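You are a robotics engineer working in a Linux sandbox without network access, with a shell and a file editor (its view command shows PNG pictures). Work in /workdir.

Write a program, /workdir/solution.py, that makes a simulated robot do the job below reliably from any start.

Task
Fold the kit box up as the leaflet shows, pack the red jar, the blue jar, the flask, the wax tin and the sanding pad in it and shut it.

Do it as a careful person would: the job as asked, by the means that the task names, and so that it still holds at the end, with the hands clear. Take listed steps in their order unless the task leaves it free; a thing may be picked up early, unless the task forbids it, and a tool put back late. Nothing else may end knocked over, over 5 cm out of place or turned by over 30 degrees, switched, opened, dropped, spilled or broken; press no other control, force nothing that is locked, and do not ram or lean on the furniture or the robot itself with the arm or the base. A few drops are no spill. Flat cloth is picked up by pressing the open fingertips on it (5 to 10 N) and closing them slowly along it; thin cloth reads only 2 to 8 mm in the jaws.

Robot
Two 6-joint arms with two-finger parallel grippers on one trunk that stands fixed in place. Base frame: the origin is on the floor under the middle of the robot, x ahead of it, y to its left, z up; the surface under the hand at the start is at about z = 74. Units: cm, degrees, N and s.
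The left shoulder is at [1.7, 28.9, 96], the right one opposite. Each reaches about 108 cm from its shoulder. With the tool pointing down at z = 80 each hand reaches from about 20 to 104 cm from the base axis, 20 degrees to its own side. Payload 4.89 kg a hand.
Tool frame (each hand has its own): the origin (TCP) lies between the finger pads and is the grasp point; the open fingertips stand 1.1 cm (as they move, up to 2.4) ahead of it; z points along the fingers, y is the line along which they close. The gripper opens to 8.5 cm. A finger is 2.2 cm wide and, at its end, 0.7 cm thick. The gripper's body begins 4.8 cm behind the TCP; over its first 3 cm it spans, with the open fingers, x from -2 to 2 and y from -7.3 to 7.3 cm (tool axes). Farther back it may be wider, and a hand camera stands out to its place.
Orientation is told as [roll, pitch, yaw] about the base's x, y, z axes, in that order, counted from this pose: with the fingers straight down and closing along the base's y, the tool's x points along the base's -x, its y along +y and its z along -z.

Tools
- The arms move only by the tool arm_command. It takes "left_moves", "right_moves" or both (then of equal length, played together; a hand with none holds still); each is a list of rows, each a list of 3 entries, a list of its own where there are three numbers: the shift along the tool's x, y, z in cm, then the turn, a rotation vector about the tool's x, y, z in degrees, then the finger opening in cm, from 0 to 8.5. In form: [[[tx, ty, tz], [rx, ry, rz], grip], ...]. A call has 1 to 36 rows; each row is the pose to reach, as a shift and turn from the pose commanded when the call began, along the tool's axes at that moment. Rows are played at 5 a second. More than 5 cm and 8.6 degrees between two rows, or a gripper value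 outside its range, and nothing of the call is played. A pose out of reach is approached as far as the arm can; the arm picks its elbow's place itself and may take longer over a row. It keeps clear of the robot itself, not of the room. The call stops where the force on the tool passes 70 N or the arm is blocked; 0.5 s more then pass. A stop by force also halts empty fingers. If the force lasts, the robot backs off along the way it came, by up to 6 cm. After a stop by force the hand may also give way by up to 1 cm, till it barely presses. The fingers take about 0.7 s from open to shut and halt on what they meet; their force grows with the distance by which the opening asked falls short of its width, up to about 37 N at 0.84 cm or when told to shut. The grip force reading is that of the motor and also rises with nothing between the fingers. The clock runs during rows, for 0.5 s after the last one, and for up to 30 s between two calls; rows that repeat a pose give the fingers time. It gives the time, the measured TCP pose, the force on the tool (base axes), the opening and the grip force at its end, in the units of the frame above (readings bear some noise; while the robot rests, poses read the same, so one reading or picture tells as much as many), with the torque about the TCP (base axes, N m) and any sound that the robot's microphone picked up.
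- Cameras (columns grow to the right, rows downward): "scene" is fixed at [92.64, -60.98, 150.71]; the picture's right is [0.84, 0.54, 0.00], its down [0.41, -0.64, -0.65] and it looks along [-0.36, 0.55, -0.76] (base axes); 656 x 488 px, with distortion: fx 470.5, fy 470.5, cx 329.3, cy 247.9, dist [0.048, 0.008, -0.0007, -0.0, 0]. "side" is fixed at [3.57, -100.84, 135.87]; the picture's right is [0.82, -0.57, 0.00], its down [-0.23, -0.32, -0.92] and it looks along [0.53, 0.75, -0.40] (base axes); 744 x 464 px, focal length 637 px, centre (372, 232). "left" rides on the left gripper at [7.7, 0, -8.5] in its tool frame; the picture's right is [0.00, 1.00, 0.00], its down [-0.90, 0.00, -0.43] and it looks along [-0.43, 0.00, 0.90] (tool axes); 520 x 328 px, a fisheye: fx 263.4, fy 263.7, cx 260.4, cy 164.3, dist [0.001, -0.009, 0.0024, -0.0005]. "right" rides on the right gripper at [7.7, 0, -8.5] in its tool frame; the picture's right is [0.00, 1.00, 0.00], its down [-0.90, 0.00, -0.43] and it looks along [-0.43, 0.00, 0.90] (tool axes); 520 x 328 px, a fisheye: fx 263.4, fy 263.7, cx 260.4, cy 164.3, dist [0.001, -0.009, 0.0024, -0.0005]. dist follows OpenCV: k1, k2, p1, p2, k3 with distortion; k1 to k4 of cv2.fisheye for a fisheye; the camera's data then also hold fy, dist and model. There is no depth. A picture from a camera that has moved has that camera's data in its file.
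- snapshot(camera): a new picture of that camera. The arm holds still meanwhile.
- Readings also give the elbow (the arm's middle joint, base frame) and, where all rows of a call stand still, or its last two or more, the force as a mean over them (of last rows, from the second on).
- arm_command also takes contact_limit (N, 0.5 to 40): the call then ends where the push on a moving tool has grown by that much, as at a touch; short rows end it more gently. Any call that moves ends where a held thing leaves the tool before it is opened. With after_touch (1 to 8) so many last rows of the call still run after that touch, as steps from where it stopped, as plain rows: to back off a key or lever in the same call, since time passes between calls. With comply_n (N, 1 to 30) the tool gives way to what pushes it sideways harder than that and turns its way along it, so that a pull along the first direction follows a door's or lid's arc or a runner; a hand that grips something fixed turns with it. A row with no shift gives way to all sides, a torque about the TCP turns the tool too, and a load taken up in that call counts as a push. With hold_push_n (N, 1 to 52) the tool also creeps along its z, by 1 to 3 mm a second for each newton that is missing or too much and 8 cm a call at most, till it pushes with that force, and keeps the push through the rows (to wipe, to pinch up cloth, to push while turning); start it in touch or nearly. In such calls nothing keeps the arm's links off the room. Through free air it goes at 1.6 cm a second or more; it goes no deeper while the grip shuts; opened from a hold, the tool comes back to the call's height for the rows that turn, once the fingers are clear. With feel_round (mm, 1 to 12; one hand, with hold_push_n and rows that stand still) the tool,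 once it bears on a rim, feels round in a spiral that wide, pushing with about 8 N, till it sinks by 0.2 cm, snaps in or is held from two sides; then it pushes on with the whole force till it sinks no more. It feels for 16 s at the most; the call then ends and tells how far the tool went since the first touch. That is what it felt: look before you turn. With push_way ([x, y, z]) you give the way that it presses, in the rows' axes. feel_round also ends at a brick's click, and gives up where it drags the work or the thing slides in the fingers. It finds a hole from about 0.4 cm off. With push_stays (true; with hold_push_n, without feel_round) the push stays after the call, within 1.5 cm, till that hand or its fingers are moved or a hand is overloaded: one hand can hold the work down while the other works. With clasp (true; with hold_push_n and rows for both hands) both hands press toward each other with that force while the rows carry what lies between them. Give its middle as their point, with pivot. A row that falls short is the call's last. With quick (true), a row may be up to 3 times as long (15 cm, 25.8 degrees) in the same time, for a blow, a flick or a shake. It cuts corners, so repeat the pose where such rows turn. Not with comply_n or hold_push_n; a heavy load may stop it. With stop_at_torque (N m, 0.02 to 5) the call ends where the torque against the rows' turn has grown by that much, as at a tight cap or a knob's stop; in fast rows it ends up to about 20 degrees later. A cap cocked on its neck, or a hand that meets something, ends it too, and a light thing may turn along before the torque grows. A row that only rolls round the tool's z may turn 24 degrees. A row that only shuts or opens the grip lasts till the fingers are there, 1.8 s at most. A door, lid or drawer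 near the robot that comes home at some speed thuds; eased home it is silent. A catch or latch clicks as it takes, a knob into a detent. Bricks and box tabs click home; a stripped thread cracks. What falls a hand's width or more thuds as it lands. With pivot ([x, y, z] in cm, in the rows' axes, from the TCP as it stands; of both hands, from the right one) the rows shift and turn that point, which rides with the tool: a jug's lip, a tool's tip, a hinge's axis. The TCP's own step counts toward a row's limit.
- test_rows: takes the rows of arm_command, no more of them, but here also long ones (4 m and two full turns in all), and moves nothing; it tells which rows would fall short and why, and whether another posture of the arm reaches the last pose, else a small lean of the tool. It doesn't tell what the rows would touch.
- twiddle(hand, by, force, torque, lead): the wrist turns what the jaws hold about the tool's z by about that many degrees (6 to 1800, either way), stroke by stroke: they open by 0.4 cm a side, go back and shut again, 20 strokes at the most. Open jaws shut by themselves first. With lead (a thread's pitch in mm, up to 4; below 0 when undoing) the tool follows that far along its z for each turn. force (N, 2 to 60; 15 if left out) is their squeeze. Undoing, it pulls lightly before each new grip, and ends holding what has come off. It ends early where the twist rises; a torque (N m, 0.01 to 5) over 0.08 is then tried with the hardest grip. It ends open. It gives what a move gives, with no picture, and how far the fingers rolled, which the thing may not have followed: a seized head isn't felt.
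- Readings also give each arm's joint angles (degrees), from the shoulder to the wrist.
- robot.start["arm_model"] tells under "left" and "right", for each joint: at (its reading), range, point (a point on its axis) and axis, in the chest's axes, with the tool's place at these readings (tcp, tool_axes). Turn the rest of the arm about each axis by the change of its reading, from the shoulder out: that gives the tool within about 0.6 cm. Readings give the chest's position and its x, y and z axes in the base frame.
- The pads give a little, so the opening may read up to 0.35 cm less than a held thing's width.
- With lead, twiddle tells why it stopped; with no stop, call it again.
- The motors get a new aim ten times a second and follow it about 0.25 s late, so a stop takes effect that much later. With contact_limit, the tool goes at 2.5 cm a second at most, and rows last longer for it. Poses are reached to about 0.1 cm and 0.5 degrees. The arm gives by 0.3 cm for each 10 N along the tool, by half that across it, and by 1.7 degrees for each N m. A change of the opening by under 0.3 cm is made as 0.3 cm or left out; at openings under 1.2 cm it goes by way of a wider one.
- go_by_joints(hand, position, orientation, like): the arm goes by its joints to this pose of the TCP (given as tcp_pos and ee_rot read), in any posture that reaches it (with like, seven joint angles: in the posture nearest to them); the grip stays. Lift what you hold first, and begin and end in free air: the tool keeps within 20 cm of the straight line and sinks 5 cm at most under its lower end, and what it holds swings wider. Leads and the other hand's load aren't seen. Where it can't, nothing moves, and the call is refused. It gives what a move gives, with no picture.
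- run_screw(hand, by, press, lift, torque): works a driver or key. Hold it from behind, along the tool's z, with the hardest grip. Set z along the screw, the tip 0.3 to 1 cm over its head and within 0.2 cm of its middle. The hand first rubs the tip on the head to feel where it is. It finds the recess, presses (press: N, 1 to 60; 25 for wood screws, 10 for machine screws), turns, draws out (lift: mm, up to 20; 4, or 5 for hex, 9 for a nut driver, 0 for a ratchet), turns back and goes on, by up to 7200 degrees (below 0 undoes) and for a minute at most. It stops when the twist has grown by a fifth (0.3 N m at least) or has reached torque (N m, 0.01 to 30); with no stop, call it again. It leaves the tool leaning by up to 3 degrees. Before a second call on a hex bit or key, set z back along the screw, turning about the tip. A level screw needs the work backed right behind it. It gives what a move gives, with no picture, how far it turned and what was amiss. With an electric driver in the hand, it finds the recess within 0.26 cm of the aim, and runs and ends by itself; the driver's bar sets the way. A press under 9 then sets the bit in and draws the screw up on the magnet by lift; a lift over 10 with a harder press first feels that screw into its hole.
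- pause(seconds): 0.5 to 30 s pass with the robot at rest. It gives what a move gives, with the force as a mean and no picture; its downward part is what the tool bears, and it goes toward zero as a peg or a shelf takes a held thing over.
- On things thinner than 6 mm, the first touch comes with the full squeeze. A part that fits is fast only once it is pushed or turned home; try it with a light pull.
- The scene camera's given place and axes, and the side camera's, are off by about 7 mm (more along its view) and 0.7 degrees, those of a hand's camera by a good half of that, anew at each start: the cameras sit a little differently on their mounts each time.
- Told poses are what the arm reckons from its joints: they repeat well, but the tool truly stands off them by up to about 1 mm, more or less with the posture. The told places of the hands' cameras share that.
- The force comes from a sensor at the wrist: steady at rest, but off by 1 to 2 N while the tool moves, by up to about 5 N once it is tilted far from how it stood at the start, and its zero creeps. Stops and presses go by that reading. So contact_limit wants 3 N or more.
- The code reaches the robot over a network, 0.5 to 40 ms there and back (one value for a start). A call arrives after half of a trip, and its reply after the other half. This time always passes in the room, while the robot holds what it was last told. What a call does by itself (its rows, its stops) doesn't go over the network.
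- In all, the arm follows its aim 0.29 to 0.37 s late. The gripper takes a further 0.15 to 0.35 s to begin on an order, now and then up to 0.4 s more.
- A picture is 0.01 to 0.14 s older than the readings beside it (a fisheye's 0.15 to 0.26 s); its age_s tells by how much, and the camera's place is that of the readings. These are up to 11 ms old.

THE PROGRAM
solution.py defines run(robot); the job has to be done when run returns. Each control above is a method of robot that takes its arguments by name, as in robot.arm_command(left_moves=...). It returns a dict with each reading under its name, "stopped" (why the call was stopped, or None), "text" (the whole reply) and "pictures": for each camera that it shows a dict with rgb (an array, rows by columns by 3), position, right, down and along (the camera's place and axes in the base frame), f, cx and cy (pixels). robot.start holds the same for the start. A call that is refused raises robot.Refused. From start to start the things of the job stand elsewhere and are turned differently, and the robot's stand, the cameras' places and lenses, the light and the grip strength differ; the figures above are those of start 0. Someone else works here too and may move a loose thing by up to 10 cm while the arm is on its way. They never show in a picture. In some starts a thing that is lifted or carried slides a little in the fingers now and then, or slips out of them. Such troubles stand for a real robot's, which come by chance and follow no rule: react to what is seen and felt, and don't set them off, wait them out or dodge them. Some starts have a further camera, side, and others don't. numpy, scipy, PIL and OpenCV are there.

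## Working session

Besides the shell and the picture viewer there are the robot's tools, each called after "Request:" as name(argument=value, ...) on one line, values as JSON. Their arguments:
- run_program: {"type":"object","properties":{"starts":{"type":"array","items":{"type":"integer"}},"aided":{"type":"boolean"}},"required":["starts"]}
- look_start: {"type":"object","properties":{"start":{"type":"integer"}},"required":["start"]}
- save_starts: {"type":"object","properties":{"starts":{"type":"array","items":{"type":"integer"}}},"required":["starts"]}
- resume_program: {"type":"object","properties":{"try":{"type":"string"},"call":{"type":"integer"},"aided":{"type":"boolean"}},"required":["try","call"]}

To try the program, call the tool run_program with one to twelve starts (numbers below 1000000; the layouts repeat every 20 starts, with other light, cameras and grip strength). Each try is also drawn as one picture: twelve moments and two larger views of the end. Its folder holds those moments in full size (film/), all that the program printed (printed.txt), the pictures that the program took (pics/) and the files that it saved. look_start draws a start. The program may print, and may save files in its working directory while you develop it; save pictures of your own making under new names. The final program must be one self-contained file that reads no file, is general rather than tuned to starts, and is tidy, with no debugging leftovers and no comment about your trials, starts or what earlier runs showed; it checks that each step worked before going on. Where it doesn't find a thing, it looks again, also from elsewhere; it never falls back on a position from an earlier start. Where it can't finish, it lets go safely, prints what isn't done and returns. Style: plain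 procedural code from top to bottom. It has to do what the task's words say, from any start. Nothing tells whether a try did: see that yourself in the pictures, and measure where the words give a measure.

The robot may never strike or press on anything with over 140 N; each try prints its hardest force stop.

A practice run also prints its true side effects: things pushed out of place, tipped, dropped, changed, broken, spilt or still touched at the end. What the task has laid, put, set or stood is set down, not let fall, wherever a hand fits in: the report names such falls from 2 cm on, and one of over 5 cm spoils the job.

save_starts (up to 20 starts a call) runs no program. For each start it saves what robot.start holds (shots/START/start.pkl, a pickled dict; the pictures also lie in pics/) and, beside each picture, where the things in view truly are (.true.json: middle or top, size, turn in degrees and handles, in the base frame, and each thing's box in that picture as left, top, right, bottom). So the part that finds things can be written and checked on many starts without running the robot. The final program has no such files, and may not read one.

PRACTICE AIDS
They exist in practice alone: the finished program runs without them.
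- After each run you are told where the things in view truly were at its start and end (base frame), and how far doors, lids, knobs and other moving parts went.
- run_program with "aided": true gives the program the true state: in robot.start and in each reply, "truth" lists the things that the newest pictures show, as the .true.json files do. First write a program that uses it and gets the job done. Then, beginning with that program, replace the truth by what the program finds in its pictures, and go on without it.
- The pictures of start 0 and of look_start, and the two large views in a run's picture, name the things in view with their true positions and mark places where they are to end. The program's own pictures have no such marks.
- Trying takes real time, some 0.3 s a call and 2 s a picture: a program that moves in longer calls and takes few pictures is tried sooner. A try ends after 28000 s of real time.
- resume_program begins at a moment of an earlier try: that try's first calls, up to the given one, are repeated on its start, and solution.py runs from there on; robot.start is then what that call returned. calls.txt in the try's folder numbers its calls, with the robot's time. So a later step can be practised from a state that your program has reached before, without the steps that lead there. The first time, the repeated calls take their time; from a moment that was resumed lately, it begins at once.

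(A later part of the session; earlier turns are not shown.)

Request:
run_program(starts=[52,53,54,55,56,57,58,59,60,61,62,63], aided=true)

```text
start 52: the program ran to its end; ended at 1521 s after 957 calls; force stops 0; side effects: kit wax on the floor; kit wax was dropped, not set down; kit agent was dropped, not set down; kit sander was dropped, not set down; flask was let fall 5 cm into its place; wax tin was let fall 72 cm into its place; picture: runs/048_start52/film.png
truly, at the start (base frame, cm): kit box middle [75.0, -7.3, 74.1], turned 13.0 degrees; red jar middle [95.5, -30.1, 75.5], turned -11.0 degrees; kit box inside top [74.9, -7.1, 74.3], turned 13.0 degrees; blue jar middle [69.7, -35.6, 75.5], turned -93.0 degrees; flask middle [84.0, -36.2, 75.1], turned -97.0 degrees; wax tin middle [75.1, 43.7, 75.0], turned 149.0 degrees; sanding pad middle [89.9, 19.3, 75.1], turned 115.0 degrees; kit box left lid wing middle [59.1, 11.3, 74.1], turned to 0.0 degrees (shut 90.0, open 0.0); kit box left back ear middle [60.5, 0.4, 74.1], turned to 0.0 degrees (shut 90.0, open 0.0); kit box lid middle [70.2, 13.5, 74.1], turned to 0.0 degrees (shut 90.0, open 0.0); kit box lid flap middle [68.0, 23.2, 74.1], turned to 0.0 degrees (shut 90.0, open 0.0); kit box back wall middle [72.5, 3.4, 74.1], turned to -0.0 degrees (shut 90.0, open 0.0); kit box left side middle [62.9, -10.0, 74.1], turned to 0.0 degrees (shut 90.0, open 0.0); kit box right lid wing middle [81.2, 16.4, 74.1], turned to 0.0 degrees (shut 90.0, open 0.0); kit box left front ear middle [65.3, -20.5, 74.1], turned to -0.0 degrees (shut 90.0, open 0.0); acorn finial middle [81.5, -76.2, 94.7], turned -90.0 degrees
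truly, at the end (base frame, cm): 
truly, parts that move: kit box left lid wing turns from 90 (shut) to 0 (open) degrees: 0 at the start, 0 to 163 on the way, 94.9 at the end; kit box left back ear turns from 90 (shut) to 0 (open) degrees: 0 at the start, -55.9 to 153.3 on the way, 87.3 at the end; kit box lid turns from 90 (shut) to 0 (open) degrees: 0 at the start, 0 to 13.5 on the way, 13.5 at the end; kit box lid flap turns from 90 (shut) to 0 (open) degrees: 0 at the start, -11.4 to 107.8 on the way, 57.4 at the end; kit box back wall turns from 90 (shut) to 0 (open) degrees: -0 at the start, -0 to 90.5 on the way, 31.7 at the end; kit box left side turns from 90 (shut) to 0 (open) degrees: 0 at the start, 0 to 154.1 on the way, 89.9 at the end; kit box right lid wing turns from 90 (shut) to 0 (open) degrees: 0 at the start, 0 to 162.5 on the way, 94.7 at the end; kit box left front ear turns from 90 (shut) to 0 (open) degrees: -0 at the start, -55.9 to 153 on the way, 89.6 at the end
ng the flask: cannot find the flask.
t767 take_hold TROUBLE cannot find the flask ['[ 7.13 21.78 38.09] F[ 0.2  0.3 -0.1]', '[  4.43 -26.04  37.96] F[-0.4  0
Taking the flask: cannot find the flask.
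t805 take_hold TROUBLE cannot find the flask ['[ 7.09 21.78 38.1 ] F[ 0.8  0.3 -0.8]', '[  4.4  -26.11  38.02] F[-0.6  0
Taking the flask: cannot find the flask.
t847 take_hold TROUBLE cannot find the flask ['[ 7.06 21.73 38.11] F[ 0.8  0.3 -0.4]', '[  4.44 -26.15  37.94] F[-0.6 -0
Taking the flask: cannot find the flask.
t886 take_hold TROUBLE cannot find the flask ['[ 7.15 21.85 37.91] F[ 0.4  0.2 -0.8]', '[  4.47 -26.06  37.97] F[-0.3  0
Taking the flask: cannot find the flask.
t886 pack TROUBLE cannot pick up the flask ['[ 7.15 21.85 37.91] F[ 0.4  0.2 -0.8]', '[  4.47 -26.06  37.97] F[-0.3  0.1
Trying to pack the box: cannot pick up the flask.
The wax tin slipped out of the fingers.
t957 take_hold TROUBLE cannot find the wax tin ['[ 7.39 21.88 37.98] F[ 0.8 -0.2 -0.2]', '[  4.46 -25.98  38.02] F[-0.4 
Taking the wax tin: cannot find the wax tin.
t998 take_hold TROUBLE cannot find the wax tin ['[ 7.28 21.89 38.13] F[ 0.7  0.3 -1. ]', '[  4.46 -26.    38.21] F[-0.4 
Taking the wax tin: cannot find the wax tin.
t1040 take_hold TROUBLE cannot find the wax tin ['[ 7.22 21.9  37.97] F[ 1.6  0.3 -0.6]', '[  4.48 -26.03  38.06] F[-0.3
Taking the wax tin: cannot find the wax tin.
t1080 take_hold TROUBLE cannot find the wax tin ['[ 7.21 21.94 38.06] F[ 0.6  0.1 -1.2]', '[  4.43 -26.02  38.07] F[-1. 
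Taking the wax tin: cannot find the wax tin.
t1120 take_hold TROUBLE cannot find the wax tin ['[ 7.27 21.98 37.96] F[ 1.4  0.2 -0.8]', '[  4.49 -26.01  37.95] F[-0.4
Taking the wax tin: cannot find the wax tin.
t1160 take_hold TROUBLE cannot find the wax tin ['[ 7.3  22.02 37.99] F[ 0.9  0.2 -0.7]', '[  4.49 -26.03  38.04] F[-0.1
Taking the wax tin: cannot find the wax tin.
t1160 pack TROUBLE cannot pick up the wax tin ['[ 7.3  22.02 37.99] F[ 0.9  0.2 -0.7]', '[  4.49 -26.03  38.04] F[-0.1  
Trying to pack the box: cannot pick up the wax tin.
The sanding pad slipped out of the fingers.
Trying to shut the box: the lid does not stay shut.
Trying to shut the box: the lid does not stay shut.
Trying to shut the box: the lid does not stay shut.
Trying to shut the box: the lid does not stay shut.
t1520 carry_out TROUBLE could not shut the box ['[ 0.36 14.1  23.92] F[ 1.3  0.5 -1. ]', '[  0.38 -13.94  24.08] F[-0.3 
Giving up: could not shut the box. Still to do: shut the box.

start 53: the program ran to its end; ended at 1141 s after 730 calls; force stops 0; side effects: flask was let fall 4 cm into its place; sanding pad was let fall 2 cm into its place; picture: runs/048_start53/film.png
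truly, at the start (base frame, cm): kit box middle [68.3, -6.9, 74.1], turned -22.0 degrees; red jar middle [60.3, -31.7, 75.5], turned 115.0 degrees; kit box inside top [68.4, -6.8, 74.3], turned -22.0 degrees; blue jar middle [86.4, -45.5, 75.5], turned 144.0 degrees; flask middle [65.2, -40.7, 75.1], turned 56.0 degrees; wax tin middle [56.4, 26.6, 75.0], turned 111.0 degrees; sanding pad middle [76.2, 37.3, 75.1], turned -153.0 degrees; kit box inner wall middle [62.0, -22.8, 74.1], turned to -0.0 degrees (shut 90.0, open 0.0); kit box wall top middle [63.1, -19.9, 74.1], turned to -0.0 degrees (shut 90.0, open 0.0); kit box right front ear middle [75.8, -21.5, 74.1], turned to -0.0 degrees (shut 90.0, open 0.0); kit box front wall middle [64.3, -17.1, 74.1], turned to -0.0 degrees (shut 90.0, open 0.0); kit box left lid wing middle [65.9, 17.4, 74.1], turned to 0.0 degrees (shut 90.0, open 0.0); kit box left back ear middle [60.8, 7.7, 74.1], turned to 0.0 degrees (shut 90.0, open 0.0); kit box left front ear middle [52.8, -12.3, 74.1], turned to -0.0 degrees (shut 90.0, open 0.0); kit box right side middle [79.8, -11.6, 74.1], turned to 0.0 degrees (shut 90.0, open 0.0); kit box left side middle [56.8, -2.3, 74.1], turned to 0.0 degrees (shut 90.0, open 0.0)
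truly, at the end (base frame, cm): kit box middle [67.1, -3.9, 74.1], turned -1.0 degrees; red jar middle [64.7, -7.7, 75.8], turned -166.0 degrees; kit box inside top [67.1, -3.7, 74.3], turned -1.0 degrees; blue jar middle [72.0, -0.4, 75.8], turned 178.0 degrees; flask middle [72.7, -8.8, 76.1], turned -4.0 degrees; wax tin middle [61.2, -3.7, 75.3], turned 86.0 degrees; sanding pad middle [75.1, 1.2, 80.0], turned -180.0 degrees; kit box right lid wing middle [76.5, 12.6, 84.3], turned to 94.7 degrees (shut 90.0, open 0.0); kit box lid flap middle [67.6, 18.7, 90.5], turned to 57.3 degrees (shut 90.0, open 0.0); kit box lid middle [67.5, 14.1, 82.7], turned to 15.9 degrees (shut 90.0, open 0.0); kit box right back ear middle [74.0, 4.0, 76.9], turned to 85.2 degrees (shut 90.0, open 0.0); kit box right side middle [76.7, -4.1, 76.9], turned to 89.7 degrees (shut 90.0, open 0.0); kit box left lid wing middle [58.6, 13.1, 84.3], turned to 97.0 degrees (shut 90.0, open 0.0); kit box wall top middle [66.8, -11.7, 79.6], turned to 94.2 degrees (shut 90.0, open 0.0); kit box right front ear middle [73.6, -11.9, 76.9], turned to 89.6 degrees (shut 90.0, open 0.0); kit box back wall middle [67.3, 6.6, 75.6], turned to 31.5 degrees (shut 90.0, open 0.0)
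truly, parts that move: kit box inner wall turns from 90 (shut) to 0 (open) degrees: -0 at the start, -0 to 108.7 on the way, 85.1 at the end; kit box wall top turns from 90 (shut) to 0 (open) degrees: -0 at the start, -0 to 98 on the way, 94.2 at the end; kit box right front ear turns from 90 (shut) to 0 (open) degrees: -0 at the start, -48.5 to 150.9 on the way, 89.6 at the end; kit box front wall turns from 90 (shut) to 0 (open) degrees: -0 at the start, -0 to 90.5 on the way, 89.5 at the end; kit box left lid wing turns from 90 (shut) to 0 (open) degrees: 0 at the start, 0 to 166.5 on the way, 97 at the end; kit box left back ear turns from 90 (shut) to 0 (open) degrees: 0 at the start, -66.2 to 151.6 on the way, 87.3 at the end; kit box left front ear turns from 90 (shut) to 0 (open) degrees: -0 at the start, -66.2 to 152.8 on the way, 89.6 at the end; kit box right side turns from 90 (shut) to 0 (open) degrees: 0 at the start, 0 to 152.1 on the way, 89.7 at the end
The flask slipped out of the fingers.
t700 take_hold TROUBLE cannot find the flask ['[10.17 28.02 38.09] F[-0.6  0.9 -0.2]', '[ 11.67 -19.85  37.97] F[-0.9  0
Taking the flask: cannot find the flask.
t737 take_hold TROUBLE cannot find the flask ['[10.31 28.15 37.92] F[-0.5  0.7 -0.5]', '[ 11.63 -19.86  38.03] F[-0.5  0
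Taking the flask: cannot find the flask.
t774 take_hold TROUBLE cannot find the flask ['[10.33 28.17 37.94] F[-0.3  0.7 -0.1]', '[ 11.64 -19.83  37.99] F[-0.6  0
Taking the flask: cannot find the flask.
t812 take_hold TROUBLE cannot find the flask ['[10.3  28.13 37.92] F[-0.7  0.5 -0.6]', '[ 11.67 -19.84  38.03] F[-0.4  0
Taking the flask: cannot find the flask.
t849 take_hold TROUBLE cannot find the flask ['[10.31 28.16 37.94] F[-0.6  0.6 -0.5]', '[ 11.66 -19.81  38.04] F[-0.4  0
Taking the flask: cannot find the flask.
t886 take_hold TROUBLE cannot find the flask ['[10.29 28.15 37.93] F[-0.7  0.7  0. ]', '[ 11.7  -19.88  37.98] F[-0.9  0
Taking the flask: cannot find the flask.
t886 pack TROUBLE cannot pick up the flask ['[10.29 28.15 37.93] F[-0.7  0.7  0. ]', '[ 11.7  -19.88  37.98] F[-0.9  0.3
Trying to pack the box: cannot pick up the flask.
The wax tin slipped out of the fingers.
The sanding pad slipped out of the fingers.
t1023 pack TROUBLE cannot pick up the sanding pad ['[ 8.95  5.22 21.96] F[-0.5  0.8 -0.9]', '[-14.02 -38.41  29.83] F[-0
Trying to pack the box: cannot pick up the sanding pad.
t1081 pack TROUBLE cannot pick up the sanding pad ['[ 8.88  5.14 21.96] F[-0.2  0.9 -0.3]', '[-14.   -38.53  30.06] F[0.
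Trying to pack the box: cannot pick up the sanding pad.
t1139 pack TROUBLE cannot pick up the sanding pad ['[ 8.9   5.12 21.96] F[-0.6  0.8 -0.7]', '[-14.08 -38.41  30.09] F[-0
Trying to pack the box: cannot pick up the sanding pad.
t1141 carry_out TROUBLE could not pack the box ['[ 8.91  5.08 28.94] F[-0.5  0.8 -0.6]', '[-14.08 -38.41  30.09] F[-0.3 
Giving up: could not pack the box. Still to do: pack the box, shut the box.

start 54: the program ran to its end; ended at 1133 s after 661 calls; force stops 1, the hardest at 70 N; side effects: kit blue was dropped, not set down; blue jar was let fall 10 cm into its place; picture: runs/048_start54/film.png
truly, at the start (base frame, cm): kit box middle [68.9, -11.2, 74.1], turned 12.0 degrees; red jar middle [95.3, -33.6, 75.5], turned 84.0 degrees; kit box inside top [68.8, -11.1, 74.3], turned 12.0 degrees; blue jar middle [60.6, -48.1, 75.5], turned -128.0 degrees; flask middle [77.6, -39.7, 75.1], turned 137.0 degrees; wax tin middle [57.7, 29.9, 75.0], turned -100.0 degrees; sanding pad middle [70.6, 30.8, 75.1], turned 131.0 degrees; kit box lid flap middle [62.3, 19.3, 74.1], turned to 0.0 degrees (shut 90.0, open 0.0); kit box left lid wing middle [53.3, 7.6, 74.1], turned to 0.0 degrees (shut 90.0, open 0.0); kit box lid middle [64.4, 9.6, 74.1], turned to 0.0 degrees (shut 90.0, open 0.0); kit box inner wall middle [72.4, -27.9, 74.1], turned to -0.0 degrees (shut 90.0, open 0.0); kit box wall top middle [71.8, -24.9, 74.1], turned to -0.0 degrees (shut 90.0, open 0.0); kit box front wall middle [71.2, -21.9, 74.1], turned to -0.0 degrees (shut 90.0, open 0.0); kit box left front ear middle [59.0, -24.3, 74.1], turned to -0.0 degrees (shut 90.0, open 0.0); kit box right lid wing middle [75.4, 12.3, 74.1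], turned to 0.0 degrees (shut 90.0, open 0.0); kit box back wall middle [66.6, -0.5, 74.1], turned to -0.0 degrees (shut 90.0, open 0.0)
truly, at the end (base frame, cm): kit box middle [66.8, -7.8, 74.1], turned 27.0 degrees; red jar middle [67.0, -12.5, 75.8], turned -155.0 degrees; kit box inside top [66.7, -7.7, 74.3], turned 27.0 degrees; blue jar middle [72.8, -8.8, 75.8], turned -69.0 degrees; flask middle [69.3, -4.5, 75.4], turned -103.0 degrees; wax tin middle [61.9, -10.7, 75.3], turned -83.0 degrees; sanding pad middle [63.2, -4.5, 75.4], turned -155.0 degrees; yellow dish middle [52.5, 57.0, 74.7], turned -90.0 degrees; kit box left front ear middle [64.4, -17.9, 76.9], turned to 89.6 degrees (shut 90.0, open 0.0); folded blue t-shirt middle [73.7, 61.7, 77.1], turned -89.0 degrees; folded blue t-shirt middle [72.9, 60.9, 75.0], turned -91.0 degrees; kit box left side middle [58.2, -12.3, 76.9], turned to 89.9 degrees (shut 90.0, open 0.0); pink pot middle [52.0, 72.0, 76.3], turned -90.0 degrees; kit box wall top middle [70.4, -14.8, 79.6], turned to 92.7 degrees (shut 90.0, open 0.0); kit box left lid wing middle [58.6, -11.6, 77.2], turned to 95.6 degrees (shut 90.0, open 0.0); kit box front wall middle [70.5, -15.1, 76.9], turned to 89.5 degrees (shut 90.0, open 0.0)
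truly, parts that move: kit box lid flap turns from 90 (shut) to 0 (open) degrees: 0 at the start, -12.1 to 110.9 on the way, 85.2 at the end; kit box left lid wing turns from 90 (shut) to 0 (open) degrees: 0 at the start, 0 to 166.3 on the way, 95.6 at the end; kit box lid turns from 90 (shut) to 0 (open) degrees: 0 at the start, -0.2 to 94.6 on the way, 94.6 at the end; kit box inner wall turns from 90 (shut) to 0 (open) degrees: -0 at the start, -0 to 108.6 on the way, 86.6 at the end; kit box wall top turns from 90 (shut) to 0 (open) degrees: -0 at the start, -0 to 98.1 on the way, 92.7 at the end; kit box front wall turns from 90 (shut) to 0 (open) degrees: -0 at the start, -0 to 90.5 on the way, 89.5 at the end; kit box left front ear turns from 90 (shut) to 0 (open) degrees: -0 at the start, -57.1 to 150.4 on the way, 89.6 at the end; kit box right lid wing turns from 90 (shut) to 0 (open) degrees: 0 at the start, 0 to 164.4 on the way, 94.8 at the end
is in the way of the fingers ['[-4.13 54.14 30.11] F[-0.6 -0.1  0.7]', '[  5.49 -10.6  
Taking the flask: something is in the way of the fingers.
t657 take_hold TROUBLE something is in the way of the fingers ['[-4.13 54.14 30.11] F[-0.5 -0.1  0.4]', '[  5.52 -11.45 
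Taking the flask: something is in the way of the fingers.
t668 take_hold TROUBLE something is in the way of the fingers ['[-4.13 54.14 30.11] F[ 0.  -0.3 -0.2]', '[  5.46 -13.21 
Taking the flask: something is in the way of the fingers.
t680 take_hold TROUBLE something is in the way of the fingers ['[-4.12 54.14 30.11] F[ 0.  -0.4  0. ]', '[  5.2  -14.96 
Taking the flask: something is in the way of the fingers.
t692 take_hold TROUBLE something is in the way of the fingers ['[-4.12 54.13 30.11] F[-0.2 -0.3  0.3]', '[  4.84 -16.85 
Taking the flask: something is in the way of the fingers.
t695 pack TROUBLE cannot pick up the flask ['[-4.12 54.13 30.1 ] F[-0.5 -0.6  0.6]', '[  4.83 -16.83  23.97] F[ 0.5 -0.2
Trying to pack the box: cannot pick up the flask.
t780 take_hold TROUBLE something is in the way of the fingers ['[-22.74  54.45  30.06] F[-0.3 -0.2  0.6]', '[ 5.38 -5.  
Taking the blue jar: something is in the way of the fingers.
t791 take_hold TROUBLE something is in the way of the fingers ['[-22.74  54.44  30.07] F[-0.2 -0.7  0. ]', '[ 5.48 -3.65
Taking the blue jar: something is in the way of the fingers.
t804 take_hold TROUBLE something is in the way of the fingers ['[-22.74  54.44  30.07] F[-0.2 -0.3  0.4]', '[ 4.84 -3.07
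Taking the blue jar: something is in the way of the fingers.
t815 take_hold TROUBLE something is in the way of the fingers ['[-22.75  54.44  30.07] F[-0.7  0.1  0.3]', '[ 4.97 -3.4 
Taking the blue jar: something is in the way of the fingers.
t825 take_hold TROUBLE something is in the way of the fingers ['[-22.75  54.44  30.07] F[-0.6 -0.1  0.2]', '[ 4.91 -3.36
Taking the blue jar: something is in the way of the fingers.
t836 take_hold TROUBLE something is in the way of the fingers ['[-22.75  54.44  30.07] F[-0.2  0.   0.5]', '[ 4.96 -3.38
Taking the blue jar: something is in the way of the fingers.
t839 pack TROUBLE cannot pick up the blue jar ['[-22.73  54.44  30.06] F[-0.5 -0.2  1.1]', '[ 3.71 -2.5  24.  ] F[0.3 0.
Trying to pack the box: cannot pick up the blue jar.
The sanding pad slipped out of the fingers.
Trying to shut the box: the arm met something: stopped in row 5 (left hand): the force on the tool passed its limit at 7
The box is folded, packed and shut.

start 55: the program ran to its end; ended at 1573 s after 958 calls; force stops 0; side effects: kit blue was dropped, not set down; kit wax was dropped, not set down; blue jar was let fall 7 cm into its place; wax tin was let fall 7 cm into its place; picture: runs/048_start55/film.png
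truly, at the start (base frame, cm): kit box middle [56.6, 5.5, 74.1], turned 8.0 degrees; red jar middle [78.9, -11.1, 75.5], turned -65.0 degrees; kit box inside top [56.6, 5.7, 74.3], turned 8.0 degrees; blue jar middle [43.4, -20.9, 75.5], turned 48.0 degrees; flask middle [54.0, -33.6, 75.1], turned -57.0 degrees; wax tin middle [74.2, 36.6, 75.0], turned 115.0 degrees; sanding pad middle [54.6, 47.4, 75.1], turned -166.0 degrees; kit box inner wall middle [59.0, -11.4, 74.1], turned to -0.0 degrees (shut 90.0, open 0.0); kit box wall top middle [58.6, -8.4, 74.1], turned to -0.0 degrees (shut 90.0, open 0.0); kit box front wall middle [58.2, -5.3, 74.1], turned to -0.0 degrees (shut 90.0, open 0.0); kit box right lid wing middle [64.8, 28.5, 74.1], turned to 0.0 degrees (shut 90.0, open 0.0); kit box left front ear middle [45.9, -6.9, 74.1], turned to -0.0 degrees (shut 90.0, open 0.0); kit box right front ear middle [70.4, -3.4, 74.1], turned to -0.0 degrees (shut 90.0, open 0.0); leaflet middle [90.7, 18.1, 87.3], turned -95.0 degrees; kit box right back ear middle [67.4, 17.9, 74.1], turned to 0.0 degrees (shut 90.0, open 0.0); kit box lid middle [53.6, 26.6, 74.1], turned to 0.0 degrees (shut 90.0, open 0.0)
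truly, at the end (base frame, cm): kit box middle [59.4, 6.3, 74.1], turned 2.0 degrees; red jar middle [57.9, 2.1, 75.8], turned 124.0 degrees; kit box inside top [59.4, 6.5, 74.3], turned 2.0 degrees; blue jar middle [62.4, 10.6, 75.8], turned -107.0 degrees; flask middle [64.0, 4.2, 75.4], turned -42.0 degrees; wax tin middle [77.3, 5.8, 75.0], turned 63.0 degrees; sanding pad middle [51.9, 50.0, 75.1], turned -180.0 degrees; kit box wall top middle [59.6, -1.5, 79.6], turned to 94.1 degrees (shut 90.0, open 0.0); kit box right lid wing middle [67.9, 23.5, 84.2], turned to 95.9 degrees (shut 90.0, open 0.0); kit box right side middle [69.0, 6.6, 76.9], turned to 90.0 degrees (shut 90.0, open 0.0); kit box right front ear middle [66.3, -1.3, 76.9], turned to 89.6 degrees (shut 90.0, open 0.0); kit box inner wall middle [59.6, -1.1, 76.9], turned to 85.1 degrees (shut 90.0, open 0.0); kit box right back ear middle [65.9, 14.6, 76.9], turned to 85.6 degrees (shut 90.0, open 0.0); kit box front wall middle [59.6, -1.9, 76.9], turned to 89.5 degrees (shut 90.0, open 0.0); kit box lid flap middle [58.7, 29.3, 90.2], turned to 57.5 degrees (shut 90.0, open 0.0); kit box lid middle [58.8, 24.5, 82.5], turned to 14.5 degrees (shut 90.0, open 0.0)
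truly, parts that move: kit box inner wall turns from 90 (shut) to 0 (open) degrees: -0 at the start, -0 to 108.1 on the way, 85.1 at the end; kit box wall top turns from 90 (shut) to 0 (open) degrees: -0 at the start, -0 to 98.6 on the way, 94.1 at the end; kit box front wall turns from 90 (shut) to 0 (open) degrees: -0 at the start, -0 to 90.5 on the way, 89.5 at the end; kit box right lid wing turns from 90 (shut) to 0 (open) degrees: 0 at the start, 0 to 165.6 on the way, 95.9 at the end; kit box left front ear turns from 90 (shut) to 0 (open) degrees: -0 at the start, -64.9 to 152.5 on the way, 89.6 at the end; kit box right front ear turns from 90 (shut) to 0 (open) degrees: -0 at the start, -58.1 to 151.8 on the way, 89.6 at the end; kit box right back ear turns from 90 (shut) to 0 (open) degrees: 0 at the start, -58 to 150.6 on the way, 85.6 at the end; kit box lid turns from 90 (shut) to 0 (open) degrees: 0 at the start, 0 to 14.5 on the way, 14.5 at the end
74 take_hold TROUBLE cannot find the blue jar ['[19.13 16.84 38.  ] F[0.2 0.1 0.3]', '[ 17.49 -31.11  37.93] F[ 0.   0
Taking the blue jar: cannot find the blue jar.
t818 take_hold TROUBLE cannot find the blue jar ['[19.09 16.81 38.08] F[-0.5  0.  -0.3]', '[ 17.53 -31.07  37.98] F[-0.3
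Taking the blue jar: cannot find the blue jar.
t859 take_hold TROUBLE cannot find the blue jar ['[19.23 16.88 38.03] F[ 0.3  0.  -0.2]', '[ 17.57 -31.1   37.98] F[0.2 
Taking the blue jar: cannot find the blue jar.
t859 pack TROUBLE cannot pick up the blue jar ['[19.23 16.88 38.03] F[ 0.3  0.  -0.2]', '[ 17.57 -31.1   37.98] F[0.2 0.
Trying to pack the box: cannot pick up the blue jar.
The wax tin slipped out of the fingers.
t961 take_hold TROUBLE cannot find the wax tin ['[19.27 17.   38.01] F[ 0.5  0.2 -0.2]', '[ 17.49 -30.9   38.02] F[ 0.4 
Taking the wax tin: cannot find the wax tin.
t1000 take_hold TROUBLE cannot find the wax tin ['[19.37 17.11 37.83] F[ 0.4  0.  -0.2]', '[ 17.52 -30.9   38.03] F[ 0. 
Taking the wax tin: cannot find the wax tin.
t1039 take_hold TROUBLE cannot find the wax tin ['[19.33 17.09 37.92] F[-0.3  0.  -0.2]', '[ 17.49 -30.87  38.06] F[-0.1
Taking the wax tin: cannot find the wax tin.
t1076 take_hold TROUBLE cannot find the wax tin ['[19.29 16.97 38.06] F[ 0.3  0.1 -0.5]', '[ 17.47 -30.91  38.06] F[-0.5
Taking the wax tin: cannot find the wax tin.
t1114 take_hold TROUBLE cannot find the wax tin ['[19.28 16.97 37.95] F[-0.2  0.3 -0.7]', '[ 17.53 -30.9   37.92] F[-0.3
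Taking the wax tin: cannot find the wax tin.
t1153 take_hold TROUBLE cannot find the wax tin ['[19.25 17.05 38.05] F[-0.4  0.2 -0.6]', '[ 17.59 -30.91  38.01] F[-0.2
Taking the wax tin: cannot find the wax tin.
t1153 pack TROUBLE cannot pick up the wax tin ['[19.25 17.05 38.05] F[-0.4  0.2 -0.6]', '[ 17.59 -30.91  38.01] F[-0.2 -
Trying to pack the box: cannot pick up the wax tin.
The sanding pad slipped out of the fingers.
t1355 pack TROUBLE the sanding pad does not go into the box ['[ 4.06  0.03 17.9 ] F[ 0.4 -0.2  0.2]', '[ -9.03 -47.98  3
Trying to pack the box: the sanding pad does not go into the box.
t1570 pack TROUBLE the sanding pad does not go into the box ['[ 3.78  0.03 18.05] F[-0.1  0.1  0. ]', '[ -8.98 -47.87  2
Trying to pack the box: the sanding pad does not go into the box.
t1573 carry_out TROUBLE could not pack the box ['[ 3.83  0.   25.01] F[-0.1  0.   0.4]', '[ -8.99 -47.87  29.97] F[0.3 0
Giving up: could not pack the box. Still to do: pack the box, shut the box.

start 56: the program ran to its end; ended at 949 s after 530 calls; force stops 0; side effects: none; picture: runs/048_start56/film.png
truly, at the start (base frame, cm): kit box middle [56.7, -5.1, 74.1], turned -16.0 degrees; red jar middle [76.2, -12.0, 75.5], turned 152.0 degrees; kit box inside top [56.8, -5.0, 74.3], turned -16.0 degrees; blue jar middle [49.7, -34.8, 75.5], turned 137.0 degrees; flask middle [79.6, -22.8, 75.1], turned -163.0 degrees; wax tin middle [67.4, 35.2, 75.0], turned 92.0 degrees; sanding pad middle [51.2, 39.0, 75.1], turned 129.0 degrees; kit box inner wall middle [52.0, -21.5, 74.1], turned to -0.0 degrees (shut 90.0, open 0.0); kit box right front ear middle [65.6, -18.9, 74.1], turned to -0.0 degrees (shut 90.0, open 0.0); kit box wall top middle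 [52.8, -18.6, 74.1], turned to -0.0 degrees (shut 90.0, open 0.0); kit box front wall middle [53.7, -15.6, 74.1], turned to -0.0 degrees (shut 90.0, open 0.0); kit box left lid wing middle [52.0, 18.8, 74.1], turned to 0.0 degrees (shut 90.0, open 0.0); kit box right side middle [68.7, -8.6, 74.1], turned to 0.0 degrees (shut 90.0, open 0.0); kit box lid middle [62.7, 15.3, 74.1], turned to 0.0 degrees (shut 90.0, open 0.0); kit box left back ear middle [47.9, 8.7, 74.1], turned to 0.0 degrees (shut 90.0, open 0.0); kit box lid flap middle [65.5, 24.9, 74.1], turned to 0.0 degrees (shut 90.0, open 0.0)
truly, at the end (base frame, cm): kit box middle [59.5, -5.4, 74.1], turned -8.0 degrees; red jar middle [57.4, -9.1, 75.8], turned -123.0 degrees; kit box inside top [59.5, -5.3, 74.3], turned -8.0 degrees; blue jar middle [64.8, -2.3, 75.8], turned 104.0 degrees; flask middle [63.5, -8.3, 75.4], turned 127.0 degrees; wax tin middle [53.7, -5.0, 75.3], turned 131.0 degrees; sanding pad middle [59.0, -0.6, 75.4], turned -12.0 degrees; scrap tray middle [61.5, -58.0, 75.6], turned -90.0 degrees; acorn finial middle [61.5, -76.2, 94.7], turned -90.0 degrees; kit box wall top middle [58.4, -13.2, 79.6], turned to 93.4 degrees (shut 90.0, open 0.0); kit box front wall middle [58.3, -13.5, 76.9], turned to 89.5 degrees (shut 90.0, open 0.0); yellow dish middle [42.5, 67.0, 74.7], turned -90.0 degrees; kit box left front ear middle [51.8, -12.3, 76.9], turned to 89.6 degrees (shut 90.0, open 0.0); kit box inner wall middle [58.4, -12.8, 76.9], turned to 85.9 degrees (shut 90.0, open 0.0); kit box lid flap middle [58.5, -12.4, 76.7], turned to 85.7 degrees (shut 90.0, open 0.0); kit box right front ear middle [65.1, -14.1, 76.9], turned to 89.6 degrees (shut 90.0, open 0.0)
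truly, parts that move: kit box inner wall turns from 90 (shut) to 0 (open) degrees: -0 at the start, -0 to 109.1 on the way, 85.9 at the end; kit box right front ear turns from 90 (shut) to 0 (open) degrees: -0 at the start, -53 to 149.4 on the way, 89.6 at the end; kit box wall top turns from 90 (shut) to 0 (open) degrees: -0 at the start, -0 to 98.4 on the way, 93.4 at the end; kit box front wall turns from 90 (shut) to 0 (open) degrees: -0 at the start, -0 to 90.5 on the way, 89.5 at the end; kit box left lid wing turns from 90 (shut) to 0 (open) degrees: 0 at the start, 0 to 163.3 on the way, 94.4 at the end; kit box right side turns from 90 (shut) to 0 (open) degrees: 0 at the start, 0 to 153.3 on the way, 89.6 at the end; kit box lid turns from 90 (shut) to 0 (open) degrees: 0 at the start, 0 to 94.2 on the way, 94.2 at the end; kit box left back ear turns from 90 (shut) to 0 (open) degrees: 0 at the start, -59 to 152.7 on the way, 89.5 at the end
t33 take_hold TROUBLE something is in the way of the fingers ['[-17.68  43.94  30.02] F[-0.6  0.1  0.1]', '[20.54 -1.07 
Taking the red jar: something is in the way of the fingers.
The blue jar slipped out of the fingers.
The flask slipped out of the fingers.
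The wax tin slipped out of the fingers.
The sanding pad slipped out of the fingers.
The box is folded, packed and shut.

start 57: the program ran to its end; ended at 910 s after 484 calls; force stops 4, the hardest at 109 N; side effects: none; picture: runs/048_start57/film.png
truly, at the start (base frame, cm): kit box middle [74.2, -7.7, 74.1], turned 149.0 degrees; red jar middle [65.7, -45.0, 75.5], turned 147.0 degrees; kit box inside top [74.1, -7.9, 74.3], turned 149.0 degrees; blue jar middle [89.1, -35.0, 75.5], turned -56.0 degrees; flask middle [78.9, -44.6, 75.1], turned 174.0 degrees; wax tin middle [83.6, 25.9, 75.0], turned 105.0 degrees; sanding pad middle [71.4, 35.3, 75.1], turned 64.0 degrees; kit box lid flap middle [58.3, -34.6, 74.1], turned to 0.0 degrees (shut 90.0, open 0.0); kit box left lid wing middle [72.9, -32.1, 74.1], turned to 0.0 degrees (shut 90.0, open 0.0); kit box lid middle [63.3, -26.1, 74.1], turned to 0.0 degrees (shut 90.0, open 0.0); kit box left back ear middle [79.4, -23.3, 74.1], turned to 0.0 degrees (shut 90.0, open 0.0); kit box right lid wing middle [53.4, -20.6, 74.1], turned to 0.0 degrees (shut 90.0, open 0.0); kit box back wall middle [68.6, -17.1, 74.1], turned to -0.0 degrees (shut 90.0, open 0.0); scrap tray middle [81.5, -63.0, 75.6], turned -90.0 degrees; kit box right front ear middle [69.0, 7.8, 74.1], turned to -0.0 degrees (shut 90.0, open 0.0); kit box right side middle [63.5, -1.4, 74.1], turned to 0.0 degrees (shut 90.0, open 0.0)
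truly, at the end (base frame, cm): kit box middle [70.9, -3.0, 74.1], turned 176.0 degrees; red jar middle [69.5, 1.0, 75.8], turned 63.0 degrees; kit box inside top [70.9, -3.2, 74.3], turned 176.0 degrees; blue jar middle [75.6, -7.0, 75.8], turned -96.0 degrees; flask middle [75.3, -1.2, 75.4], turned 41.0 degrees; wax tin middle [65.1, -2.2, 75.3], turned 111.0 degrees; sanding pad middle [69.3, -7.7, 75.4], turned -1.0 degrees; kit box wall top middle [71.4, 4.8, 79.6], turned to 93.4 degrees (shut 90.0, open 0.0); kit box lid flap middle [68.9, -32.5, 79.3], turned to 57.6 degrees (shut 90.0, open 0.0); kit box front wall middle [71.4, 5.2, 76.9], turned to 89.5 degrees (shut 90.0, open 0.0); kit box right front ear middle [64.7, 5.3, 76.9], turned to 89.6 degrees (shut 90.0, open 0.0); kit box inner wall middle [71.4, 4.5, 76.9], turned to 85.9 degrees (shut 90.0, open 0.0); kit box left front ear middle [78.1, 4.4, 76.9], turned to 89.6 degrees (shut 90.0, open 0.0); kit box right side middle [61.3, -2.3, 76.9], turned to 90.0 degrees (shut 90.0, open 0.0); kit box left lid wing middle [78.6, -24.7, 78.0], turned to 89.5 degrees (shut 90.0, open 0.0); kit box left side middle [80.5, -3.7, 76.9], turned to 89.6 degrees (shut 90.0, open 0.0)
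truly, parts that move: kit box lid flap turns from 90 (shut) to 0 (open) degrees: 0 at the start, -11.6 to 109.4 on the way, 57.6 at the end; kit box left lid wing turns from 90 (shut) to 0 (open) degrees: 0 at the start, 0 to 165 on the way, 89.5 at the end; kit box lid turns from 90 (shut) to 0 (open) degrees: 0 at the start, 0 to 15.4 on the way, 6.6 at the end; kit box left back ear turns from 90 (shut) to 0 (open) degrees: 0 at the start, -50.1 to 150.2 on the way, 85.5 at the end; kit box right lid wing turns from 90 (shut) to 0 (open) degrees: 0 at the start, 0 to 166.4 on the way, 96.3 at the end; kit box back wall turns from 90 (shut) to 0 (open) degrees: -0 at the start, -0 to 90.5 on the way, 3.5 at the end; kit box right front ear turns from 90 (shut) to 0 (open) degrees: -0 at the start, -59.9 to 151.7 on the way, 89.6 at the end; kit box right side turns from 90 (shut) to 0 (open) degrees: 0 at the start, 0 to 155.3 on the way, 90 at the end
The flask slipped out of the fingers.
The sanding pad slipped out of the fingers.
Trying to shut the box: the arm met something: stopped in row 14 (right hand): the force on the tool passed its limit at
Trying to shut the box: the arm met something: stopped in row 14 (right hand): the force on the tool passed its limit at
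Trying to shut the box: the arm met something: stopped in row 14 (right hand): the force on the tool passed its limit at
Trying to shut the box: the arm met something: stopped in row 14 (right hand): the force on the tool passed its limit at
t910 carry_out TROUBLE could not shut the box ['[ 0.18 39.64 24.02] F[ 0.6 -0.6 -1.8]', '[ -2.94 -14.89  24.  ] F[ 1.4 -
Giving up: could not shut the box. Still to do: shut the box.

start 58: the program ran to its end; ended at 1244 s after 776 calls; force stops 0; side effects: kit wax was dropped, not set down; wax tin was let fall 5 cm into its place; picture: runs/048_start58/film.png
truly, at the start (base frame, cm): kit box middle [61.4, -6.5, 74.1], turned 27.0 degrees; red jar middle [86.0, -23.1, 75.5], turned -26.0 degrees; kit box inside top [61.4, -6.4, 74.3], turned 27.0 degrees; blue jar middle [71.0, -36.3, 75.5], turned -31.0 degrees; flask middle [54.3, -38.6, 75.1], turned 165.0 degrees; wax tin middle [57.4, 35.5, 75.0], turned 87.0 degrees; sanding pad middle [85.5, 11.5, 75.1], turned 104.0 degrees; kit box right lid wing middle [61.8, 17.9, 74.1], turned to 0.0 degrees (shut 90.0, open 0.0); kit box lid middle [51.9, 12.5, 74.1], turned to -0.0 degrees (shut 90.0, open 0.0); kit box lid flap middle [47.4, 21.4, 74.1], turned to 0.0 degrees (shut 90.0, open 0.0); kit box right back ear middle [67.7, 8.7, 74.1], turned to 0.0 degrees (shut 90.0, open 0.0); kit box back wall middle [56.5, 3.2, 74.1], turned to -0.0 degrees (shut 90.0, open 0.0); kit box inner wall middle [69.1, -21.8, 74.1], turned to -0.0 degrees (shut 90.0, open 0.0); kit box left lid wing middle [41.6, 7.7, 74.1], turned to 0.0 degrees (shut 90.0, open 0.0); kit box wall top middle [67.8, -19.1, 74.1], turned to -0.0 degrees (shut 90.0,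 open 0.0); kit box left front ear middle [55.2, -21.7, 74.1], turned to -0.0 degrees (shut 90.0, open 0.0)
truly, at the end (base frame, cm): kit box middle [61.9, -6.4, 74.1], turned 7.0 degrees; red jar middle [60.8, -10.6, 75.8], turned 61.0 degrees; kit box inside top [61.9, -6.3, 74.3], turned 7.0 degrees; blue jar middle [66.4, -2.2, 75.8], turned 15.0 degrees; flask middle [66.7, -8.1, 75.4], turned 143.0 degrees; wax tin middle [72.7, -6.0, 76.6], turned 96.0 degrees; sanding pad middle [59.3, -1.9, 75.4], turned -176.0 degrees; yellow dish middle [52.5, 62.0, 74.7], turned -90.0 degrees; kit box wall top middle [62.8, -14.2, 79.6], turned to 93.5 degrees (shut 90.0, open 0.0); kit box left front ear middle [56.2, -15.0, 76.9], turned to 89.6 degrees (shut 90.0, open 0.0); kit box front wall middle [62.9, -14.6, 76.9], turned to 89.5 degrees (shut 90.0, open 0.0); kit box inner wall middle [62.8, -13.8, 76.9], turned to 85.7 degrees (shut 90.0, open 0.0); kit box lid flap middle [62.7, -13.4, 76.8], turned to 85.7 degrees (shut 90.0, open 0.0); scrap tray middle [71.5, -63.0, 75.6], turned -90.0 degrees; folded blue t-shirt middle [73.7, 66.7, 77.1], turned -89.0 degrees; kit box right front ear middle [69.5, -13.4, 76.9], turned to 89.6 degrees (shut 90.0, open 0.0)
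truly, parts that move: kit box right lid wing turns from 90 (shut) to 0 (open) degrees: 0 at the start, 0 to 163.5 on the way, 94.5 at the end; kit box lid turns from 90 (shut) to 0 (open) degrees: -0 at the start, -0 to 94.1 on the way, 94.1 at the end; kit box lid flap turns from 90 (shut) to 0 (open) degrees: 0 at the start, -12.6 to 107 on the way, 85.7 at the end; kit box right back ear turns from 90 (shut) to 0 (open) degrees: 0 at the start, -58.3 to 151.2 on the way, 89.5 at the end; kit box back wall turns from 90 (shut) to 0 (open) degrees: -0 at the start, -0 to 90.5 on the way, 87.8 at the end; kit box inner wall turns from 90 (shut) to 0 (open) degrees: -0 at the start, -0 to 108.7 on the way, 85.7 at the end; kit box left lid wing turns from 90 (shut) to 0 (open) degrees: 0 at the start, 0 to 166.8 on the way, 96.4 at the end; kit box wall top turns from 90 (shut) to 0 (open) degrees: -0 at the start, -0 to 98.4 on the way, 93.5 at the end
The flask slipped out of the fingers.
t686 take_hold TROUBLE something is in the way of the fingers ['[-4.42 49.41 30.  ] F[-0.4  0.6 -0.2]', '[  1.09 -12.14 
Taking the flask: something is in the way of the fingers.
t698 take_hold TROUBLE something is in the way of the fingers ['[-4.42 49.4  30.  ] F[-0.5  0.1 -0.1]', '[  1.17 -12.26 
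Taking the flask: something is in the way of the fingers.
t710 take_hold TROUBLE something is in the way of the fingers ['[-4.42 49.4  30.  ] F[-0.4 -0.1 -0.4]', '[  1.19 -12.18 
Taking the flask: something is in the way of the fingers.
t722 take_hold TROUBLE something is in the way of the fingers ['[-4.42 49.41 30.  ] F[-0.5 -0.3 -0.6]', '[  1.14 -12.2  
Taking the flask: something is in the way of the fingers.
t735 take_hold TROUBLE something is in the way of the fingers ['[-4.42 49.41 30.  ] F[-0.4  0.1 -0.5]', '[  1.16 -12.19 
Taking the flask: something is in the way of the fingers.
t738 pack TROUBLE cannot pick up the flask ['[-4.42 49.39 30.  ] F[-0.3  0.4 -0.2]', '[  1.14 -12.2   24.02] F[-0.7  0. 
Trying to pack the box: cannot pick up the flask.
The wax tin slipped out of the fingers.
t868 take_hold TROUBLE cannot find the wax tin ['[19.72 28.38 38.01] F[-0.1  0.4  0. ]', '[ 13.92 -19.44  37.89] F[-0.5 
Taking the wax tin: cannot find the wax tin.
t906 take_hold TROUBLE cannot find the wax tin ['[19.8  28.2  37.97] F[0.  0.4 0.1]', '[ 13.95 -19.3   37.91] F[-0.7  0.
Taking the wax tin: cannot find the wax tin.
t941 take_hold TROUBLE cannot find the wax tin ['[19.75 28.2  38.03] F[ 0.   0.4 -0.2]', '[ 14.07 -19.41  37.92] F[-0.5 
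Taking the wax tin: cannot find the wax tin.
t977 take_hold TROUBLE cannot find the wax tin ['[19.87 28.2  37.99] F[-0.7  1.  -0.1]', '[ 13.98 -19.44  37.94] F[-0.4 
Taking the wax tin: cannot find the wax tin.
t1015 take_hold TROUBLE cannot find the wax tin ['[19.86 28.23 38.  ] F[-0.1  0.5  0.3]', '[ 13.98 -19.44  37.95] F[-0.6
Taking the wax tin: cannot find the wax tin.
t1053 take_hold TROUBLE cannot find the wax tin ['[19.85 28.32 38.08] F[-0.9  0.6  0.1]', '[ 13.96 -19.44  37.88] F[-0.6
Taking the wax tin: cannot find the wax tin.
t1053 pack TROUBLE cannot pick up the wax tin ['[19.85 28.32 38.08] F[-0.9  0.6  0.1]', '[ 13.96 -19.44  37.88] F[-0.6  
Trying to pack the box: cannot pick up the wax tin.
The sanding pad slipped out of the fingers.
The box is folded, packed and shut.

start 59: the program ran to its end; ended at 1098 s after 651 calls; force stops 0; side effects: kit red was dropped, not set down; red jar was let fall 6 cm into its place; picture: runs/048_start59/film.png
truly, at the start (base frame, cm): kit box middle [52.5, -6.4, 74.1], turned 25.0 degrees; red jar middle [77.8, -36.9, 75.5], turned -26.0 degrees; kit box inside top [52.4, -6.3, 74.3], turned 25.0 degrees; blue jar middle [47.6, -42.0, 75.5], turned -63.0 degrees; flask middle [64.9, -34.7, 75.1], turned 17.0 degrees; wax tin middle [72.5, 22.9, 75.0], turned -51.0 degrees; sanding pad middle [55.0, 34.5, 75.1], turned 128.0 degrees; kit box right back ear middle [59.2, 8.5, 74.1], turned to 0.0 degrees (shut 90.0, open 0.0); kit box right lid wing middle [53.7, 18.0, 74.1], turned to 0.0 degrees (shut 90.0, open 0.0); kit box right side middle [63.8, -1.2, 74.1], turned to 0.0 degrees (shut 90.0, open 0.0); scrap tray middle [61.5, -63.0, 75.6], turned -90.0 degrees; kit box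 back wall middle [47.9, 3.5, 74.1], turned to -0.0 degrees (shut 90.0, open 0.0); kit box lid middle [43.5, 12.9, 74.1], turned to -0.0 degrees (shut 90.0, open 0.0); acorn finial middle [61.5, -81.2, 94.7], turned -90.0 degrees; kit box inner wall middle [59.6, -21.9, 74.1], turned to -0.0 degrees (shut 90.0, open 0.0); kit box lid flap middle [39.4, 22.0, 74.1], turned to 0.0 degrees (shut 90.0, open 0.0)
truly, at the end (base frame, cm): kit box middle [53.4, -6.2, 74.1], turned 5.0 degrees; red jar middle [57.6, -23.3, 75.5], turned -30.0 degrees; kit box inside top [53.4, -6.0, 74.3], turned 5.0 degrees; blue jar middle [58.0, -2.1, 75.8], turned -22.0 degrees; flask middle [58.1, -8.0, 75.4], turned -38.0 degrees; wax tin middle [47.7, -7.2, 75.3], turned -87.0 degrees; sanding pad middle [51.9, -1.6, 75.4], turned -178.0 degrees; yellow dish middle [42.5, 62.0, 74.7], turned -90.0 degrees; kit box wall top middle [54.1, -14.0, 79.6], turned to 94.7 degrees (shut 90.0, open 0.0); scrap tray middle [61.5, -63.0, 75.6], turned -90.0 degrees; folded blue t-shirt middle [63.7, 66.7, 77.1], turned -89.0 degrees; kit box front wall middle [54.2, -14.4, 76.9], turned to 89.5 degrees (shut 90.0, open 0.0); kit box left front ear middle [47.5, -14.6, 76.9], turned to 89.6 degrees (shut 90.0, open 0.0); folded blue t-shirt middle [62.9, 65.9, 75.0], turned -91.0 degrees; kit box inner wall middle [54.1, -13.7, 76.9], turned to 84.5 degrees (shut 90.0, open 0.0); kit box lid flap middle [54.1, -13.2, 77.2], turned to 86.8 degrees (shut 90.0, open 0.0)
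truly, parts that move: kit box right back ear turns from 90 (shut) to 0 (open) degrees: 0 at the start, -56.8 to 151 on the way, 89.5 at the end; kit box right lid wing turns from 90 (shut) to 0 (open) degrees: 0 at the start, 0 to 165.6 on the way, 95.9 at the end; kit box right side turns from 90 (shut) to 0 (open) degrees: 0 at the start, 0 to 154.4 on the way, 89.9 at the end; kit box back wall turns from 90 (shut) to 0 (open) degrees: -0 at the start, -0 to 90.5 on the way, 87.8 at the end; kit box lid turns from 90 (shut) to 0 (open) degrees: -0 at the start, -0 to 92.9 on the way, 92.9 at the end; kit box inner wall turns from 90 (shut) to 0 (open) degrees: -0 at the start, -0 to 108.8 on the way, 84.5 at the end; kit box lid flap turns from 90 (shut) to 0 (open) degrees: 0 at the start, -13.7 to 110.1 on the way, 86.8 at the end; kit box wall top turns from 90 (shut) to 0 (open) degrees: -0 at the start, -0 to 98.2 on the way, 94.7 at the end
The red jar slipped out of the fingers.
t636 take_hold TROUBLE cannot find the red jar ['[27.45 27.33 38.04] F[ 0.7  0.8 -0.2]', '[ 23.03 -20.5   37.97] F[0.1 0
Taking the red jar: cannot find the red jar.
t674 take_hold TROUBLE cannot find the red jar ['[27.36 27.32 38.05] F[ 1.7  0.2 -0.3]', '[ 23.03 -20.44  37.99] F[-0.1 
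Taking the red jar: cannot find the red jar.
t711 take_hold TROUBLE cannot find the red jar ['[27.37 27.32 38.04] F[ 1.1 -0.2 -0.1]', '[ 22.92 -20.44  37.98] F[-0.2 
Taking the red jar: cannot find the red jar.
t748 take_hold TROUBLE cannot find the red jar ['[27.37 27.24 38.1 ] F[1.5 0.6 0.1]', '[ 22.99 -20.51  38.04] F[0.5 0.3 
Taking the red jar: cannot find the red jar.
t785 take_hold TROUBLE cannot find the red jar ['[27.39 27.27 37.98] F[1.6 0.9 0.1]', '[ 23.   -20.51  38.02] F[ 0.2  0.
Taking the red jar: cannot find the red jar.
t822 take_hold TROUBLE cannot find the red jar ['[27.38 27.35 38.01] F[1.5 0.  0.5]', '[ 22.91 -20.42  37.97] F[-0.5  0.
Taking the red jar: cannot find the red jar.
t822 pack TROUBLE cannot pick up the red jar ['[27.38 27.35 38.01] F[1.5 0.  0.5]', '[ 22.91 -20.42  37.97] F[-0.5  0.4 
Trying to pack the box: cannot pick up the red jar.
The wax tin slipped out of the fingers.
The sanding pad slipped out of the fingers.
The box is folded, packed and shut.

start 60: the program ran to its end; ended at 1043 s after 621 calls; force stops 0; side effects: kit wax was dropped, not set down; wax tin was let fall 6 cm into its place; picture: runs/048_start60/film.png
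truly, at the start (base frame, cm): kit box middle [74.8, -7.3, 74.1], turned 0.0 degrees; red jar middle [58.6, -27.5, 75.5], turned 41.0 degrees; kit box inside top [74.8, -7.2, 74.3], turned 0.0 degrees; blue jar middle [61.5, -35.6, 75.5], turned -115.0 degrees; flask middle [74.2, -38.3, 75.1], turned 174.0 degrees; wax tin middle [57.0, 29.4, 75.0], turned -39.0 degrees; sanding pad middle [81.4, 30.4, 75.1], turned 173.0 degrees; kit box left lid wing middle [63.5, 14.4, 74.1], turned to 0.0 degrees (shut 90.0, open 0.0); kit box lid flap middle [74.9, 23.9, 74.1], turned to 0.0 degrees (shut 90.0, open 0.0); kit box inner wall middle [74.7, -24.4, 74.1], turned to -0.0 degrees (shut 90.0, open 0.0); kit box lid middle [74.8, 14.0, 74.1], turned to 0.0 degrees (shut 90.0, open 0.0); kit box left front ear middle [62.3, -18.1, 74.1], turned to -0.0 degrees (shut 90.0, open 0.0); kit box wall top middle [74.7, -21.3, 74.1], turned to -0.0 degrees (shut 90.0, open 0.0); kit box front wall middle [74.7, -18.3, 74.1], turned to -0.0 degrees (shut 90.0, open 0.0); kit box left back ear middle [62.4, 3.5, 74.1], turned to 0.0 degrees (shut 90.0, open 0.0); kit box back wall middle [74.8, 3.6, 74.1], turned to -0.0 degrees (shut 90.0, open 0.0)
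truly, at the end (base frame, cm): kit box middle [68.1, -3.3, 74.1], turned -1.0 degrees; red jar middle [66.6, -7.3, 75.8], turned 122.0 degrees; kit box inside top [68.1, -3.1, 74.3], turned -1.0 degrees; blue jar middle [73.3, 0.3, 75.8], turned -81.0 degrees; flask middle [72.6, -5.7, 75.4], turned 135.0 degrees; wax tin middle [51.8, -2.9, 75.0], turned -144.0 degrees; sanding pad middle [67.1, 1.6, 75.4], turned 175.0 degrees; yellow dish middle [57.5, 57.0, 74.7], turned -90.0 degrees; pink pot middle [57.0, 72.0, 76.3], turned -90.0 degrees; kit box left front ear middle [61.2, -10.9, 76.9], turned to 89.6 degrees (shut 90.0, open 0.0); kit box wall top middle [67.9, -11.1, 79.6], turned to 93.6 degrees (shut 90.0, open 0.0); folded blue t-shirt middle [78.7, 61.7, 77.1], turned -89.0 degrees; folded blue t-shirt middle [77.9, 60.9, 75.0], turned -91.0 degrees; kit box front wall middle [67.9, -11.5, 76.9], turned to 89.5 degrees (shut 90.0, open 0.0)
truly, parts that move: kit box left lid wing turns from 90 (shut) to 0 (open) degrees: 0 at the start, 0 to 163 on the way, 94.2 at the end; kit box lid flap turns from 90 (shut) to 0 (open) degrees: 0 at the start, -12.2 to 108.1 on the way, 85.5 at the end; kit box inner wall turns from 90 (shut) to 0 (open) degrees: -0 at the start, -0 to 108.8 on the way, 85.7 at the end; kit box lid turns from 90 (shut) to 0 (open) degrees: 0 at the start, 0 to 94.3 on the way, 94.3 at the end; kit box left front ear turns from 90 (shut) to 0 (open) degrees: -0 at the start, -57.7 to 148.7 on the way, 89.6 at the end; kit box wall top turns from 90 (shut) to 0 (open) degrees: -0 at the start, -0 to 97.9 on the way, 93.6 at the end; kit box front wall turns from 90 (shut) to 0 (open) degrees: -0 at the start, -0 to 90.5 on the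 way, 89.5 at the end; kit box left back ear turns from 90 (shut) to 0 (open) degrees: 0 at the start, -57.6 to 151.2 on the way, 89.5 at the end
The flask slipped out of the fingers.
The wax tin slipped out of the fingers.
t732 take_hold TROUBLE cannot find the wax tin ['[ 9.34 27.36 38.13] F[ 0.5  1.1 -0.3]', '[ 10.26 -20.61  38.08] F[-0.4 
Taking the wax tin: cannot find the wax tin.
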